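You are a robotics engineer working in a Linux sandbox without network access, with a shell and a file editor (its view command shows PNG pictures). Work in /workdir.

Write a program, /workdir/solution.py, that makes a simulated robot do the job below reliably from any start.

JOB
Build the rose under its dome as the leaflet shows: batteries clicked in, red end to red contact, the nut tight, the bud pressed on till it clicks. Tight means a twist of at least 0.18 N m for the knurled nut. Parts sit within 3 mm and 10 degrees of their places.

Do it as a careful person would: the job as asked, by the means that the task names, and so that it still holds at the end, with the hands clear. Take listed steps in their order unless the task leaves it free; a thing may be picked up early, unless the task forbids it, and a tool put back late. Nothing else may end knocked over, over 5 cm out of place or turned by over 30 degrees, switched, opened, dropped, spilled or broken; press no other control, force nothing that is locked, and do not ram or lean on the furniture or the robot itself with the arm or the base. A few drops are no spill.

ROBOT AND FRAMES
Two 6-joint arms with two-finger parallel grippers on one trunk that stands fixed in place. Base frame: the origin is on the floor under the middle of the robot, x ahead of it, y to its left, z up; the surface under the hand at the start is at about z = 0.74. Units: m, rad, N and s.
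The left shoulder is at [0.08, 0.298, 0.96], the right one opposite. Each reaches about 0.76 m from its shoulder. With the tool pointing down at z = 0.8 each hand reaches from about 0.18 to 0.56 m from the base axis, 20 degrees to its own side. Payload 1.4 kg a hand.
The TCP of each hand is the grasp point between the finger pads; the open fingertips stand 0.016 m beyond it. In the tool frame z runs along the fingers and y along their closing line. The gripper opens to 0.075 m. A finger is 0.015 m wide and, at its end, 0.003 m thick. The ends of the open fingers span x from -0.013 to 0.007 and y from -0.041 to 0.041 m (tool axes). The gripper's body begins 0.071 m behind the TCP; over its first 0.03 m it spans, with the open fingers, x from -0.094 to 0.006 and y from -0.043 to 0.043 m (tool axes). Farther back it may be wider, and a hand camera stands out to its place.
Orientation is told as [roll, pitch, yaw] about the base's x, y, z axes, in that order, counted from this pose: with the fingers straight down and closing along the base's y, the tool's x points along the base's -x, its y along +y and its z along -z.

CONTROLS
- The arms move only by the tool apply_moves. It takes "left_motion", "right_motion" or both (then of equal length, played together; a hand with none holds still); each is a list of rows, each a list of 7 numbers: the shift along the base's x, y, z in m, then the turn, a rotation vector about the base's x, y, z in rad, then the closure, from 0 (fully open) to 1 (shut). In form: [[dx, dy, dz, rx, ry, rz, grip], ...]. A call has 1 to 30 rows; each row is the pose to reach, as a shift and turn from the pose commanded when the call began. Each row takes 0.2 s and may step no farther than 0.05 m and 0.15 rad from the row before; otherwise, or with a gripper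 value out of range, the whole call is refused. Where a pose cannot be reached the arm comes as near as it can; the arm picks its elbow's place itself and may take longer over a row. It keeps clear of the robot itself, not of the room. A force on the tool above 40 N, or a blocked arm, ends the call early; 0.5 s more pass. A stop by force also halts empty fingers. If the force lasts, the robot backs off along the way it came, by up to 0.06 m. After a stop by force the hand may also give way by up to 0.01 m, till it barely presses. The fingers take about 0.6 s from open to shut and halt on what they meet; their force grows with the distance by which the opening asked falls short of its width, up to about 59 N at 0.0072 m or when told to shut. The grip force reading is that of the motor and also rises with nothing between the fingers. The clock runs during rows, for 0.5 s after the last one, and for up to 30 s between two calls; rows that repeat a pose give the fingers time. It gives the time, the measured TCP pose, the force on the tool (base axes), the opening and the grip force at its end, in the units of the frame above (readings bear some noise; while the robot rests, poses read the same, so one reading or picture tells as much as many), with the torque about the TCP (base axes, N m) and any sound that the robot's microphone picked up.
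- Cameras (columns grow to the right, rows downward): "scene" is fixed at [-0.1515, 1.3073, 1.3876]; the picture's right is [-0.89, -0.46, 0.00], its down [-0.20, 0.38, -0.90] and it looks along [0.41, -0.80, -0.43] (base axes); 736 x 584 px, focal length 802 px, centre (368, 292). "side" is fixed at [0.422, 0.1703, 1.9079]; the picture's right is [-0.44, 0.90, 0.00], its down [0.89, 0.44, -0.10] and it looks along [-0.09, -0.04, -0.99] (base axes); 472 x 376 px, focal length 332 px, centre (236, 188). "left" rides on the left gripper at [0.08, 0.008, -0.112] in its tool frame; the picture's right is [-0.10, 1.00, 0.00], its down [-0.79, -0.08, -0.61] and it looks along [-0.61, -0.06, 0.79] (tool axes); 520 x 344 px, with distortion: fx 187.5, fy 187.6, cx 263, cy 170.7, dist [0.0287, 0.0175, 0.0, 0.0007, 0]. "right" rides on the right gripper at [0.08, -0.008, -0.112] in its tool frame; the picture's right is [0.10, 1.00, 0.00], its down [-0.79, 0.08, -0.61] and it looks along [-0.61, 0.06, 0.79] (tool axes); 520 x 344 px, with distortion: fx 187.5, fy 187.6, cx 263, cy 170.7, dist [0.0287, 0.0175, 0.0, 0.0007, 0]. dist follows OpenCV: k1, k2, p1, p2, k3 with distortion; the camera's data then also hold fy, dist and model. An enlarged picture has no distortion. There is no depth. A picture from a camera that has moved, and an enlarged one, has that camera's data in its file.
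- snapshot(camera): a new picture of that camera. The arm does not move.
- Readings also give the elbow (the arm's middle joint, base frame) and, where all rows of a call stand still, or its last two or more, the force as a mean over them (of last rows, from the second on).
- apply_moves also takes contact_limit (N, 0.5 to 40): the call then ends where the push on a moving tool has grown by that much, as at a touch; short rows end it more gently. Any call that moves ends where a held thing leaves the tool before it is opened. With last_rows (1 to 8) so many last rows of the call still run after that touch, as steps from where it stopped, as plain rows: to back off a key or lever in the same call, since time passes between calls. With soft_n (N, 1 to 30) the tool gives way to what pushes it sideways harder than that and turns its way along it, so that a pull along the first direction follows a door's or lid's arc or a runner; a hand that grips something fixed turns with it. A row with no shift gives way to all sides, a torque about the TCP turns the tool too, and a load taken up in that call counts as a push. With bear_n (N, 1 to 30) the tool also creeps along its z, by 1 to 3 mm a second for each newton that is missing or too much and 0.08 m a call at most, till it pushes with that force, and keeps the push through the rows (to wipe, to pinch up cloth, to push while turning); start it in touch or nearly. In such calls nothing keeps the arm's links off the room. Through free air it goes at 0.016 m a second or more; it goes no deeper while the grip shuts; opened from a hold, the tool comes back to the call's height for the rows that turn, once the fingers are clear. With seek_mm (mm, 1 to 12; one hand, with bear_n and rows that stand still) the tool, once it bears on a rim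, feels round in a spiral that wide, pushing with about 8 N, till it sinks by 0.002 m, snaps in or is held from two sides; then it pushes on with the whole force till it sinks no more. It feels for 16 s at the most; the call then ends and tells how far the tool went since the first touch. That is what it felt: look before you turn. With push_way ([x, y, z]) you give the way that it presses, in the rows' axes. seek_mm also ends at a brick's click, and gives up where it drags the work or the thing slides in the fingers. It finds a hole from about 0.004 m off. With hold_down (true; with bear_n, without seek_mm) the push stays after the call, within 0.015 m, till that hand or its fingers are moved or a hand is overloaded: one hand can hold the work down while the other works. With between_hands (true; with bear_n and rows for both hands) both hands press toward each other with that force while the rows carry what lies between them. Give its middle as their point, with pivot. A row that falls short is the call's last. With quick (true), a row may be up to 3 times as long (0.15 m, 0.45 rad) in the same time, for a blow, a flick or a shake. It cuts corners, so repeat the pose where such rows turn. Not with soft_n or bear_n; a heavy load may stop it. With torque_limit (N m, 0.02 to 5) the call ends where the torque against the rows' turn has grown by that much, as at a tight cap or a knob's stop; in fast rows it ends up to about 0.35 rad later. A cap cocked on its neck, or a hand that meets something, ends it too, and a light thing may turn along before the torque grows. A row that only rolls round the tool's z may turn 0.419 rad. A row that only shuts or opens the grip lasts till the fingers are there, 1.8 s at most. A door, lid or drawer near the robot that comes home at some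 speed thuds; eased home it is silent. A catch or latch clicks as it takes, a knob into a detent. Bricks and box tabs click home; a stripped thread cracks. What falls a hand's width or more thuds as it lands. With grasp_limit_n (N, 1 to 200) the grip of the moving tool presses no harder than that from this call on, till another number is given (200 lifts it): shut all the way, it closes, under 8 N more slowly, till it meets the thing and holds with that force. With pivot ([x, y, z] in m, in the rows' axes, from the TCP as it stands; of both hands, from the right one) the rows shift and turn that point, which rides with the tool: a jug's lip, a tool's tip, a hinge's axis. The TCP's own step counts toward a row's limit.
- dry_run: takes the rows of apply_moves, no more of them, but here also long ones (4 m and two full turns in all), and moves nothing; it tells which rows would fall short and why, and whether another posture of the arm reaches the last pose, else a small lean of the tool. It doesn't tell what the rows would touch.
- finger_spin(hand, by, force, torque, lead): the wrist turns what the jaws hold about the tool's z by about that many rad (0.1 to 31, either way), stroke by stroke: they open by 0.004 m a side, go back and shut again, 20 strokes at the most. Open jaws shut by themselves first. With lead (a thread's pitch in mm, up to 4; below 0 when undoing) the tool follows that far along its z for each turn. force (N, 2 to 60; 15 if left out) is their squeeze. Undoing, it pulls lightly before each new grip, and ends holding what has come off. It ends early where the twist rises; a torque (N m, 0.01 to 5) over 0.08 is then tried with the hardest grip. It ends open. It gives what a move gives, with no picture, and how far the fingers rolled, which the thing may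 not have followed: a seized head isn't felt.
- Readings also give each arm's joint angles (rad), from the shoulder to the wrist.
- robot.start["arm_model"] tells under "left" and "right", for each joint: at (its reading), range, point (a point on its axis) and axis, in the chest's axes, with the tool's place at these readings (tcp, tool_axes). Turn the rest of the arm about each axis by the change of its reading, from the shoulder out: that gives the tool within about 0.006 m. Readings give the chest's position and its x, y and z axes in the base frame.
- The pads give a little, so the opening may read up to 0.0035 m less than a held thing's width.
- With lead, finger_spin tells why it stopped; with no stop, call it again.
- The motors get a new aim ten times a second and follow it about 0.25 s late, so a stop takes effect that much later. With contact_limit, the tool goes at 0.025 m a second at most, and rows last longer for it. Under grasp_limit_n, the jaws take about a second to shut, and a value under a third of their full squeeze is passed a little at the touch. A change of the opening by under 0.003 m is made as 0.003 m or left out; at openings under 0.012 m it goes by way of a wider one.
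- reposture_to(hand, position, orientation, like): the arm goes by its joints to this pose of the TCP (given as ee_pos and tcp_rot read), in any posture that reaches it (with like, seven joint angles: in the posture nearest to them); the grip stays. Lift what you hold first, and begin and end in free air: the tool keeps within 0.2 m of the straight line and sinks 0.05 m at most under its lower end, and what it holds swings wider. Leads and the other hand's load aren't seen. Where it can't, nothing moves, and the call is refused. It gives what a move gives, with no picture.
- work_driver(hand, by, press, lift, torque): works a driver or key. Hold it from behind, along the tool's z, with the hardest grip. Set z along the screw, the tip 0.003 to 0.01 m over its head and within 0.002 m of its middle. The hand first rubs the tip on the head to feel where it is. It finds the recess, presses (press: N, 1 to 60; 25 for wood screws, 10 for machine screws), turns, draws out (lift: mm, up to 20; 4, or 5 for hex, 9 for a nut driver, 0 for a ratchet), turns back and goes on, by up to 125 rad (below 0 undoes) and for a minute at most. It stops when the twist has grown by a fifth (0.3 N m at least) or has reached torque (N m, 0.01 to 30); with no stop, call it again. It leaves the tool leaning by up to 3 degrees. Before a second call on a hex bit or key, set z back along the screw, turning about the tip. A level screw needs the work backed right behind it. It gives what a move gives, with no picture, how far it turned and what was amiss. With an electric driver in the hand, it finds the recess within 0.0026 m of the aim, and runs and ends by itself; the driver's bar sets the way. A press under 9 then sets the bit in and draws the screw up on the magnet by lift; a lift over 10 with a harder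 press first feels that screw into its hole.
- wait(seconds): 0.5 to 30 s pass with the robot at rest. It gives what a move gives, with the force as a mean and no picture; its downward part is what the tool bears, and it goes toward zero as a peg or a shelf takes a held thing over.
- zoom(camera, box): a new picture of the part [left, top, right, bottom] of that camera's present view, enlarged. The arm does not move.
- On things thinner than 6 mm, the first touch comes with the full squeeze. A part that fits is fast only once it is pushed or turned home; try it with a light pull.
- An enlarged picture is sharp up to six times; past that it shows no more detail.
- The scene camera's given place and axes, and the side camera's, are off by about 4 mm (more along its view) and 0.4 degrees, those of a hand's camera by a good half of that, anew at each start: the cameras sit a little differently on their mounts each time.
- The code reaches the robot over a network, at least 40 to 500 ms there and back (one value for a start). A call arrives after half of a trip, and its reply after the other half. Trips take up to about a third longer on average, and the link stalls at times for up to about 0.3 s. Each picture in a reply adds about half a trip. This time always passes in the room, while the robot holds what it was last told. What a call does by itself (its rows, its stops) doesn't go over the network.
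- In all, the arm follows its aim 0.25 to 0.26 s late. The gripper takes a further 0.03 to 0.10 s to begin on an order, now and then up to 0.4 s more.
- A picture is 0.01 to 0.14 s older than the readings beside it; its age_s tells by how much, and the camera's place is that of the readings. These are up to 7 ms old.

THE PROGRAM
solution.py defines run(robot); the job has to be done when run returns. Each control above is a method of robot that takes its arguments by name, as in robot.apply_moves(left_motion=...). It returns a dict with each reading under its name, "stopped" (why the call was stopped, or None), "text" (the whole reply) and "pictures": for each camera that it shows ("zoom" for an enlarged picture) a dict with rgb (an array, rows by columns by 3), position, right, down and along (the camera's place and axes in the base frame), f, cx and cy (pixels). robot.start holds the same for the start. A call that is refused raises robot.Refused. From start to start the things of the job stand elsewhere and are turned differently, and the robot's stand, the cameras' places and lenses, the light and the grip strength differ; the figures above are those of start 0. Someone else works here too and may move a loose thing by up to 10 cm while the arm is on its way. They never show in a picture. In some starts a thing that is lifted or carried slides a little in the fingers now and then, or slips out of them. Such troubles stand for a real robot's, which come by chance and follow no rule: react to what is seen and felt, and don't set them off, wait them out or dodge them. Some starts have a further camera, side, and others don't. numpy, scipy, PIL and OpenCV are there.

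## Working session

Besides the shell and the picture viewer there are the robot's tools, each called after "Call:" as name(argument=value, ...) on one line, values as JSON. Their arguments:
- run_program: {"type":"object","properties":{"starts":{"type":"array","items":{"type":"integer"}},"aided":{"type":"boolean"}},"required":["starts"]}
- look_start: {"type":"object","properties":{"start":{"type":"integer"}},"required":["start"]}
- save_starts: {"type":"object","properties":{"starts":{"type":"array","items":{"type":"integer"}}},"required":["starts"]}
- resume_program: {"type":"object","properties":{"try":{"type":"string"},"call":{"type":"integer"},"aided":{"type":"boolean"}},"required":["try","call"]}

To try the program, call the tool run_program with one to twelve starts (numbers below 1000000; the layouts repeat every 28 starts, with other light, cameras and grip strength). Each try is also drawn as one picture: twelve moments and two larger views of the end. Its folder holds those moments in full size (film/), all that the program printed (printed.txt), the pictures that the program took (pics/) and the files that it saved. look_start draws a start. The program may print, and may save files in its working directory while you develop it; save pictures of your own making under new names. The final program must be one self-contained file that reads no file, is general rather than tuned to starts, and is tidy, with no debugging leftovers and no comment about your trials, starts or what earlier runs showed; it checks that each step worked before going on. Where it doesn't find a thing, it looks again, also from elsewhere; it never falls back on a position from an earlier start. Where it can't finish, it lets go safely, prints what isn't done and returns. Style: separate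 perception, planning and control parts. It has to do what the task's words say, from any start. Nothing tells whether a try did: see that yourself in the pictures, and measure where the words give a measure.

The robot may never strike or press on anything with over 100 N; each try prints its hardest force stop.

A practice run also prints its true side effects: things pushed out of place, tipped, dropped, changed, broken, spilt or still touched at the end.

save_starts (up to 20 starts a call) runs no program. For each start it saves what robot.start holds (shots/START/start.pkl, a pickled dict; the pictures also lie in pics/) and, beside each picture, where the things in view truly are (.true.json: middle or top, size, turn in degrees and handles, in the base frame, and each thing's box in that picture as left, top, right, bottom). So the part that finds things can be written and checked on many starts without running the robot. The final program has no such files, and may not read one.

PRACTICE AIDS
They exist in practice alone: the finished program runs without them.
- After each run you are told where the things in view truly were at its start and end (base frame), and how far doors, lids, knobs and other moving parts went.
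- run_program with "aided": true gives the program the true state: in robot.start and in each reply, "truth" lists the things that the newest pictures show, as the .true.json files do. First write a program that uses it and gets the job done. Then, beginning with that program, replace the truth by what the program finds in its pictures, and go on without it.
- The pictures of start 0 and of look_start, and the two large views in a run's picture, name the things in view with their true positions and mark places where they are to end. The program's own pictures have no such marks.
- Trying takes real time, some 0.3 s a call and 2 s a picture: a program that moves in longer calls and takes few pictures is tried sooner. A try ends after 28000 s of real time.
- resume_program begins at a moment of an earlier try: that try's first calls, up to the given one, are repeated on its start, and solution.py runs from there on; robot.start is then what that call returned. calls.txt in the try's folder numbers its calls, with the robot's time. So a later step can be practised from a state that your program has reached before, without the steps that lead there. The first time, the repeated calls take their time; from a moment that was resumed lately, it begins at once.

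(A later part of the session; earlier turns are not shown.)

View /workdir/tmp/a.jpg

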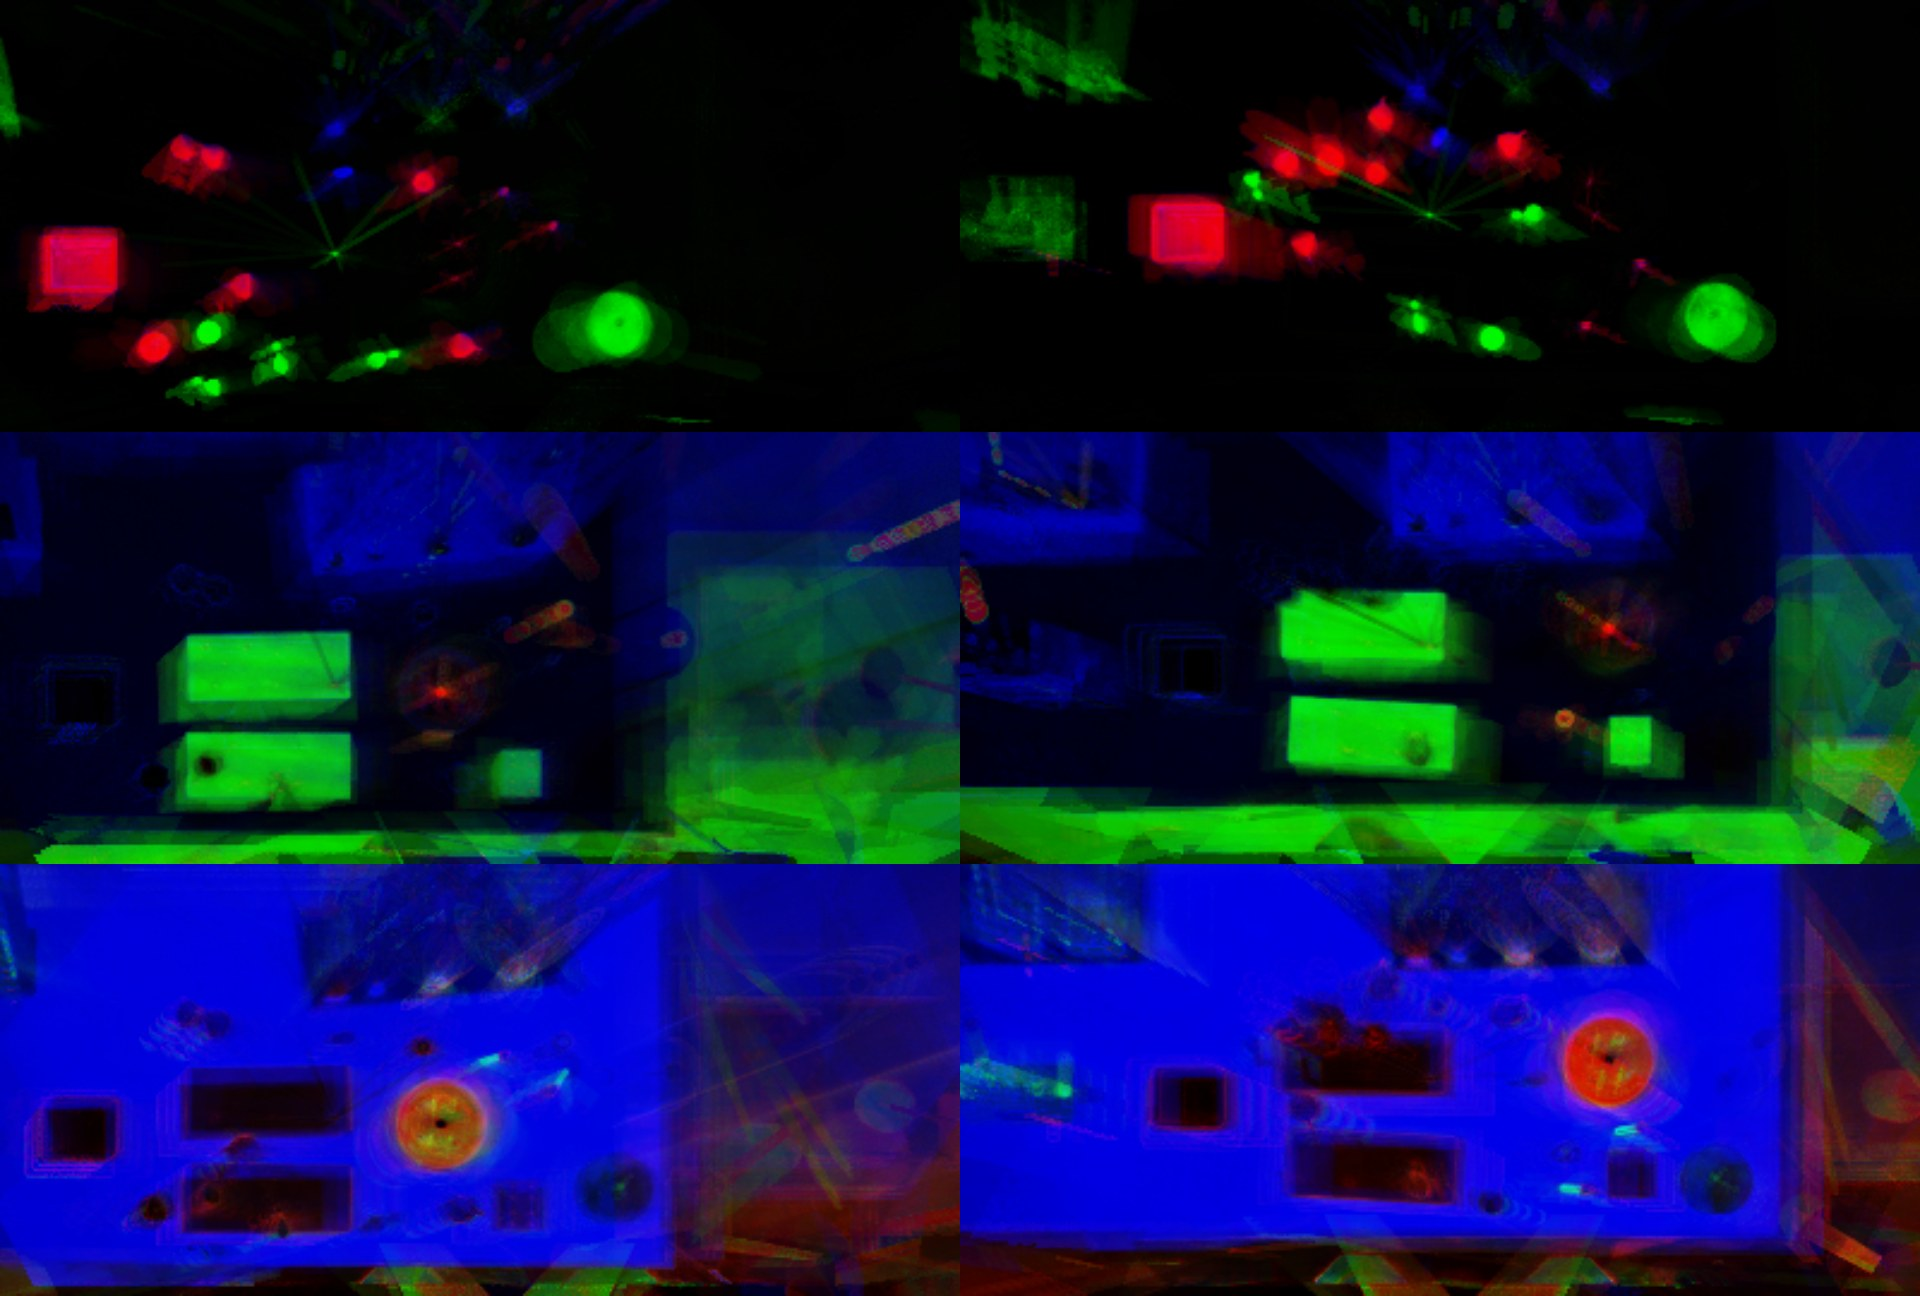

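View /workdir/start0/pics/000_scene.png

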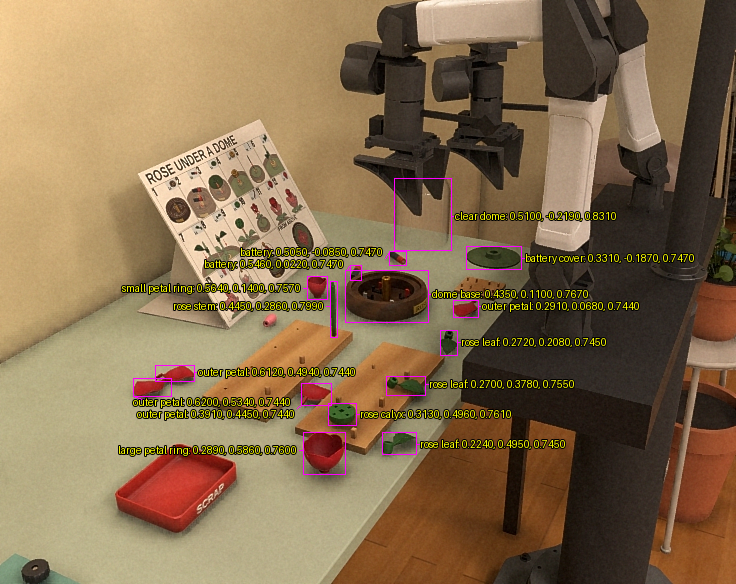

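Call:
run_program(starts=[3,7,8,11,14,15])

```text
start 3: the program ran to its end; ended at 69 s after 103 calls; force stops 0; side effects: none; picture: runs/012_start3/film.png
truly, at the start (base frame, m): dome base middle [0.598, -0.074, 0.767], turned 26.0 degrees; battery cover middle [0.438, -0.398, 0.747], turned 121.0 degrees; rose stem middle [0.538, 0.085, 0.799], turned -90.0 degrees; rose leaf middle [0.374, 0.003, 0.745], turned -7.0 degrees; rose leaf middle [0.344, 0.051, 0.745], turned -27.0 degrees; rose leaf middle [0.439, 0.207, 0.757], turned -83.0 degrees; rose calyx middle [0.449, 0.088, 0.761], turned -126.0 degrees; outer petal middle [0.625, 0.436, 0.744], turned -61.0 degrees; outer petal middle [0.491, 0.421, 0.744], turned -147.0 degrees; outer petal middle [0.661, 0.225, 0.744], turned -70.0 degrees; outer petal middle [0.717, 0.041, 0.744], turned 139.0 degrees; large petal ring middle [0.719, 0.283, 0.76], turned 57.0 degrees; small petal ring middle [0.386, 0.377, 0.757], turned -147.0 degrees; clear dome middle [0.602, -0.335, 0.831], turned 95.0 degrees; battery middle [0.327, -0.069, 0.747], turned 91.0 degrees; battery middle [0.323, -0.344, 0.747], turned -75.0 degrees
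truly, at the end (base frame, m): dome base middle [0.598, -0.074, 0.767], turned 26.0 degrees; battery cover middle [0.438, -0.398, 0.747], turned 121.0 degrees; rose stem middle [0.538, 0.085, 0.799], turned -90.0 degrees; rose leaf middle [0.374, 0.003, 0.745], turned -7.0 degrees; rose leaf middle [0.344, 0.051, 0.745], turned -27.0 degrees; rose leaf middle [0.439, 0.207, 0.757], turned -83.0 degrees; rose calyx middle [0.449, 0.088, 0.761], turned -126.0 degrees; outer petal middle [0.625, 0.436, 0.744], turned -61.0 degrees; outer petal middle [0.491, 0.421, 0.744], turned -147.0 degrees; outer petal middle [0.661, 0.225, 0.744], turned -70.0 degrees; outer petal middle [0.717, 0.041, 0.744], turned 139.0 degrees; large petal ring middle [0.719, 0.283, 0.76], turned 57.0 degrees; small petal ring middle [0.386, 0.377, 0.757], turned -147.0 degrees; clear dome middle [0.602, -0.335, 0.831], turned 95.0 degrees; battery middle [0.327, -0.069, 0.747], turned 91.0 degrees; battery middle [0.323, -0.344, 0.747], turned -75.0 degrees
38 86 85.25472927093506
{'left': array([-6.5, -2.5, -5.8,  6.6,  0.8, -0.2]), 'right': array([ 3.7, -4.1, -7.6,  8.3, 13.1,  6.4])}

start 7: the program ran to its end; ended at 50 s after 102 calls; force stops 0; side effects: none; picture: runs/012_start7/film.png
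truly, at the start (base frame, m): dome base middle [0.526, 0.089, 0.767], turned 67.0 degrees; battery cover middle [0.387, -0.226, 0.747], turned 40.0 degrees; rose stem middle [0.488, 0.235, 0.799], turned -90.0 degrees; rose leaf middle [0.379, 0.537, 0.745], turned -156.0 degrees; rose leaf middle [0.295, 0.033, 0.745], turned -65.0 degrees; rose leaf middle [0.424, 0.284, 0.75], turned 110.0 degrees; rose calyx middle [0.314, 0.534, 0.75], turned 82.0 degrees; outer petal middle [0.753, 0.432, 0.744], turned 118.0 degrees; outer petal middle [0.57, 0.38, 0.77], turned 0.0 degrees; outer petal middle [0.668, 0.333, 0.744], turned 153.0 degrees; outer petal middle [0.625, 0.301, 0.744], turned -102.0 degrees; large petal ring middle [0.442, 0.445, 0.76], turned 18.0 degrees; small petal ring middle [0.376, 0.166, 0.757], turned 146.0 degrees; clear dome middle [0.629, -0.239, 0.831], turned -10.0 degrees; battery middle [0.384, 0.078, 0.747], turned 64.0 degrees; battery middle [0.556, -0.121, 0.747], turned -89.0 degrees
truly, at the end (base frame, m): dome base middle [0.526, 0.089, 0.767], turned 67.0 degrees; battery cover middle [0.387, -0.226, 0.747], turned 40.0 degrees; rose stem middle [0.488, 0.235, 0.799], turned -90.0 degrees; rose leaf middle [0.379, 0.537, 0.745], turned -156.0 degrees; rose leaf middle [0.295, 0.033, 0.745], turned -65.0 degrees; rose leaf middle [0.424, 0.284, 0.75], turned 110.0 degrees; rose calyx middle [0.314, 0.534, 0.75], turned 82.0 degrees; outer petal middle [0.753, 0.432, 0.744], turned 118.0 degrees; outer petal middle [0.57, 0.38, 0.77], turned 0.0 degrees; outer petal middle [0.668, 0.333, 0.744], turned 153.0 degrees; outer petal middle [0.625, 0.301, 0.744], turned -102.0 degrees; large petal ring middle [0.442, 0.445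, 0.76], turned 18.0 degrees; small petal ring middle [0.376, 0.166, 0.757], turned 146.0 degrees; clear dome middle [0.629, -0.239, 0.831], turned -10.0 degrees; battery middle [0.384, 0.078, 0.747], turned 64.0 degrees; battery middle [0.556, -0.121, 0.747], turned -89.0 degrees
37 85 74.60988140106201
{'left': array([-30.3,  -4.1,  10.5,  -9.2, -17.8, -10.9]), 'right': array([-17.6,   8. , -10.5,   1.5,  -7.5,  -5.6])}

start 8: the program ran to its end; ended at 39 s after 102 calls; force stops 0; side effects: none; picture: runs/012_start8/film.png
truly, at the start (base frame, m): dome base middle [0.475, -0.146, 0.767], turned -87.0 degrees; battery cover middle [0.392, -0.504, 0.747], turned -97.0 degrees; rose stem middle [0.488, -0.017, 0.799], turned -93.0 degrees; rose leaf middle [0.543, 0.296, 0.745], turned 110.0 degrees; rose leaf middle [0.263, 0.037, 0.749], turned -139.0 degrees; rose leaf middle [0.303, -0.143, 0.745], turned 171.0 degrees; rose calyx middle [0.409, 0.051, 0.761], turned -95.0 degrees; outer petal middle [0.447, 0.158, 0.744], turned -93.0 degrees; outer petal middle [0.373, 0.274, 0.744], turned 100.0 degrees; outer petal middle [0.579, -0.229, 0.744], turned 66.0 degrees; outer petal middle [0.603, 0.015, 0.744], turned -87.0 degrees; large petal ring middle [0.668, 0.203, 0.76], turned 8.0 degrees; small petal ring middle [0.661, 0.112, 0.757], turned -118.0 degrees; clear dome middle [0.586, -0.419, 0.831], turned 178.0 degrees; battery middle [0.548, -0.29, 0.747], turned -65.0 degrees; battery middle [0.311, -0.217, 0.747], turned 44.0 degrees
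truly, at the end (base frame, m): dome base middle [0.475, -0.146, 0.767], turned -87.0 degrees; battery cover middle [0.392, -0.504, 0.747], turned -97.0 degrees; rose stem middle [0.488, -0.017, 0.799], turned -93.0 degrees; rose leaf middle [0.543, 0.296, 0.745], turned 110.0 degrees; rose leaf middle [0.263, 0.037, 0.749], turned -139.0 degrees; rose leaf middle [0.303, -0.143, 0.745], turned 171.0 degrees; rose calyx middle [0.409, 0.051, 0.761], turned -95.0 degrees; outer petal middle [0.447, 0.158, 0.744], turned -93.0 degrees; outer petal middle [0.373, 0.274, 0.744], turned 100.0 degrees; outer petal middle [0.579, -0.229, 0.744], turned 66.0 degrees; outer petal middle [0.603, 0.015, 0.744], turned -87.0 degrees; large petal ring middle [0.668, 0.203, 0.76], turned 8.0 degrees; small petal ring middle [0.661, 0.112, 0.757], turned -118.0 degrees; clear dome middle [0.586, -0.419, 0.831], turned 178.0 degrees; battery middle [0.548, -0.29, 0.747], turned -65.0 degrees; battery middle [0.311, -0.217, 0.747], turned 44.0 degrees
37 85 72.4705958366394
{'left': array([  2.3,   0.6, -10.9,  10.1,  11.6,   6.3]), 'right': array([-5. , -7.4, -0.1,  7. , -0.5, -0.1])}

start 11: the program ran to its end; ended at 40 s after 101 calls; force stops 0; side effects: none; picture: runs/012_start11/film.png
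truly, at the start (base frame, m): dome base middle [0.465, -0.126, 0.767], turned 4.0 degrees; battery cover middle [0.342, -0.435, 0.747], turned 102.0 degrees; rose stem middle [0.488, 0.035, 0.799], turned -90.0 degrees; rose leaf middle [0.322, 0.075, 0.757], turned -97.0 degrees; rose leaf middle [0.268, 0.176, 0.75], turned -9.0 degrees; rose leaf middle [0.325, -0.048, 0.745], turned -9.0 degrees; rose calyx middle [0.412, 0.075, 0.752], turned -130.0 degrees; outer petal middle [0.594, 0.388, 0.744], turned -43.0 degrees; outer petal middle [0.785, 0.286, 0.744], turned -130.0 degrees; outer petal middle [0.603, 0.021, 0.744], turned -43.0 degrees; outer petal middle [0.625, -0.298, 0.744], turned 105.0 degrees; large petal ring middle [0.423, 0.338, 0.76], turned 112.0 degrees; small petal ring middle [0.624, 0.173, 0.757], turned 85.0 degrees; clear dome middle [0.498, -0.384, 0.831], turned 6.0 degrees; battery middle [0.44, 0.005, 0.747], turned 94.0 degrees; battery middle [0.629, -0.158, 0.747], turned -157.0 degrees
truly, at the end (base frame, m): dome base middle [0.465, -0.126, 0.767], turned 4.0 degrees; battery cover middle [0.342, -0.435, 0.747], turned 102.0 degrees; rose stem middle [0.488, 0.035, 0.799], turned -90.0 degrees; rose leaf middle [0.322, 0.075, 0.757], turned -97.0 degrees; rose leaf middle [0.268, 0.176, 0.75], turned -9.0 degrees; rose leaf middle [0.325, -0.048, 0.745], turned -9.0 degrees; rose calyx middle [0.412, 0.075, 0.752], turned -130.0 degrees; outer petal middle [0.594, 0.388, 0.744], turned -43.0 degrees; outer petal middle [0.785, 0.286, 0.744], turned -130.0 degrees; outer petal middle [0.603, 0.021, 0.744], turned -43.0 degrees; outer petal middle [0.625, -0.298, 0.744], turned 105.0 degrees; large petal ring middle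 [0.423, 0.338, 0.76], turned 112.0 degrees; small petal ring middle [0.624, 0.173, 0.757], turned 85.0 degrees; clear dome middle [0.498, -0.384, 0.831], turned 6.0 degrees; battery middle [0.44, 0.005, 0.747], turned 94.0 degrees; battery middle [0.629, -0.158, 0.747], turned -157.0 degrees
36 84 70.3841061592102
{'left': array([ 0.6, -3.9, -5.4,  4.8,  8. , 11.5]), 'right': array([-0. , -1.2, -4. ,  8.2, -0.1,  6.4])}

start 14: the program ran to its end; ended at 63 s after 101 calls; force stops 0; side effects: none; picture: runs/012_start14/film.png
truly, at the start (base frame, m): dome base middle [0.465, -0.181, 0.767], turned -79.0 degrees; battery cover middle [0.304, -0.483, 0.747], turned -31.0 degrees; rose stem middle [0.486, -0.042, 0.799], turned -91.0 degrees; rose leaf middle [0.352, 0.182, 0.757], turned 158.0 degrees; rose leaf middle [0.314, 0.284, 0.745], turned -100.0 degrees; rose leaf middle [0.296, 0.009, 0.752], turned 96.0 degrees; rose calyx middle [0.292, -0.073, 0.752], turned -64.0 degrees; outer petal middle [0.529, 0.276, 0.744], turned 24.0 degrees; outer petal middle [0.444, 0.114, 0.751], turned 0.0 degrees; outer petal middle [0.586, -0.176, 0.744], turned -39.0 degrees; outer petal middle [0.738, 0.278, 0.744], turned -145.0 degrees; large petal ring middle [0.627, 0.126, 0.76], turned -1.0 degrees; small petal ring middle [0.474, 0.247, 0.754], turned 31.0 degrees; clear dome middle [0.497, -0.411, 0.831], turned 7.0 degrees; battery middle [0.605, -0.299, 0.747], turned 165.0 degrees; battery middle [0.325, -0.233, 0.747], turned -42.0 degrees
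truly, at the end (base frame, m): dome base middle [0.465, -0.181, 0.767], turned -79.0 degrees; battery cover middle [0.304, -0.483, 0.747], turned -31.0 degrees; rose stem middle [0.486, -0.042, 0.799], turned -91.0 degrees; rose leaf middle [0.352, 0.182, 0.757], turned 158.0 degrees; rose leaf middle [0.314, 0.284, 0.745], turned -100.0 degrees; rose leaf middle [0.296, 0.009, 0.752], turned 96.0 degrees; rose calyx middle [0.292, -0.073, 0.752], turned -64.0 degrees; outer petal middle [0.529, 0.276, 0.744], turned 24.0 degrees; outer petal middle [0.444, 0.114, 0.751], turned 0.0 degrees; outer petal middle [0.586, -0.176, 0.744], turned -39.0 degrees; outer petal middle [0.738, 0.278, 0.744], turned -145.0 degrees; large petal ring middle [0.627, 0.126, 0.76], turned -1.0 degrees; small petal ring middle [0.474, 0.247, 0.754], turned 31.0 degrees; clear dome middle [0.497, -0.411, 0.831], turned 7.0 degrees; battery middle [0.605, -0.299, 0.747], turned 165.0 degrees; battery middle [0.325, -0.233, 0.747], turned -42.0 degrees
36 84 72.7134964466095
{'left': array([ -3.7,   3.2, -12.2,  11.8,  -2.6,   1.6]), 'right': array([-11.6,  -8.1,  -0.7,   3.2,  -3.8,   3.4])}

start 15: the program ran to its end; ended at 108 s after 101 calls; force stops 0; side effects: none; picture: runs/012_start15/film.png
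truly, at the start (base frame, m): dome base middle [0.463, -0.162, 0.767], turned -91.0 degrees; battery cover middle [0.321, -0.466, 0.747], turned 54.0 degrees; rose stem middle [0.48, -0.022, 0.799], turned -104.0 degrees; rose leaf middle [0.403, 0.127, 0.757], turned -109.0 degrees; rose leaf middle [0.273, -0.015, 0.745], turned 101.0 degrees; rose leaf middle [0.405, 0.049, 0.757], turned 98.0 degrees; rose calyx middle [0.281, 0.059, 0.75], turned 3.0 degrees; outer petal middle [0.643, 0.194, 0.744], turned -47.0 degrees; outer petal middle [0.438, 0.298, 0.744], turned 157.0 degrees; outer petal middle [0.379, -0.221, 0.744], turned 161.0 degrees; outer petal middle [0.575, -0.136, 0.744], turned -7.0 degrees; large petal ring middle [0.525, 0.276, 0.76], turned 135.0 degrees; small petal ring middle [0.614, -0.214, 0.757], turned 34.0 degrees; clear dome middle [0.504, -0.423, 0.831], turned 93.0 degrees; battery middle [0.292, -0.134, 0.747], turned 112.0 degrees; battery middle [0.395, -0.27, 0.755], turned 163.0 degrees
truly, at the end (base frame, m): dome base middle [0.463, -0.162, 0.767], turned -91.0 degrees; battery cover middle [0.321, -0.466, 0.747], turned 54.0 degrees; rose stem middle [0.48, -0.022, 0.799], turned -104.0 degrees; rose leaf middle [0.403, 0.127, 0.757], turned -109.0 degrees; rose leaf middle [0.273, -0.015, 0.745], turned 101.0 degrees; rose leaf middle [0.405, 0.049, 0.757], turned 98.0 degrees; rose calyx middle [0.281, 0.059, 0.75], turned 3.0 degrees; outer petal middle [0.643, 0.194, 0.744], turned -47.0 degrees; outer petal middle [0.438, 0.298, 0.744], turned 157.0 degrees; outer petal middle [0.379, -0.221, 0.744], turned 161.0 degrees; outer petal middle [0.575, -0.136, 0.744], turned -7.0 degrees; large petal ring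 middle [0.525, 0.276, 0.76], turned 135.0 degrees; small petal ring middle [0.614, -0.214, 0.757], turned 34.0 degrees; clear dome middle [0.504, -0.423, 0.831], turned 93.0 degrees; battery middle [0.292, -0.134, 0.747], turned 112.0 degrees; battery middle [0.395, -0.27, 0.755], turned 163.0 degrees
36 84 91.53122067451477
{'left': array([ 3.5, -5.8,  1.6, -3.6, 12.9, 15.8]), 'right': array([-18.6,   4.4, -22.3,  15.8,  -9.8,  -5.4])}
```

```bash
cd /workdir; cat shots/0/pics/*scene.true.json | head -c 900; echo; ls shots/0/pics; cat mont.py
```

```text
{"time_s": 0.0, "things": [{"name": "dome base", "centre": [0.435, 0.11, 0.767], "size": [0.152, 0.152, 0.054], "yaw": -95.0, "tilt": 0, "foot_top_z": [0.74, 0.794], "box": [345, 270, 428, 322]}, {"name": "battery cover", "centre": [0.331, -0.187, 0.747], "size": [0.112, 0.112, 0.014], "yaw": 110.0, "tilt": 0, "foot_top_z": [0.74, 0.754], "box": [466, 246, 521, 269]}, {"name": "rose stem", "centre": [0.445, 0.286, 0.799], "size": [0.006, 0.006, 0.112], "yaw": -89.0, "tilt": 0, "foot_top_z": [0.743, 0.855], "box": [330, 281, 337, 337]}, {"name": "rose leaf", "centre": [0.224, 0.495, 0.745], "size": [0.057, 0.03, 0.022], "yaw": -115.0, "tilt": 24, "foot_top_z": [0.722, 0.768], "box": [382, 432, 416, 454]}, {"name": "rose leaf", "centre": [0.272, 0.208, 0.745], "size": [0.057, 0.03, 0.022], "yaw": 107.0, "tilt": 24, "foot_top_z": [0.722, 0.768], "box": [440, 330, 457, 355]}, {"name": "rose 
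000_left.json
000_left.png
000_left.true.json
000_right.json
000_right.png
000_right.true.json
000_scene.json
000_scene.png
000_scene.true.json
000_side.json
000_side.png
000_side.true.json
import sys, cv2, numpy as np
def montage(ims, cols, w=None):
    ims=[cv2.imread(i) if isinstance(i,str) else i for i in ims]
    if w: ims=[cv2.resize(i,(w,int(i.shape[0]*w/i.shape[1])),interpolation=cv2.INTER_AREA if w<i.shape[1] else cv2.INTER_CUBIC) for i in ims]
    H=max(i.shape[0] for i in ims); W=max(i.shape[1] for i in ims)
    rows=(len(ims)+cols-1)//cols
    out=np.zeros((rows*H,cols*W,3),np.uint8)
    for k,i in enumerate(ims):
        out[k//cols*H:k//cols*H+i.shape[0],k%cols*W:k%cols*W+i.shape[1]]=i
    return out
if __name__=='__main__':
    out,cols,w=sys.argv[1],int(sys.argv[2]),int(sys.argv[3])
    cv2.imwrite(out,montage(sys.argv[4:],cols,w or None))
```

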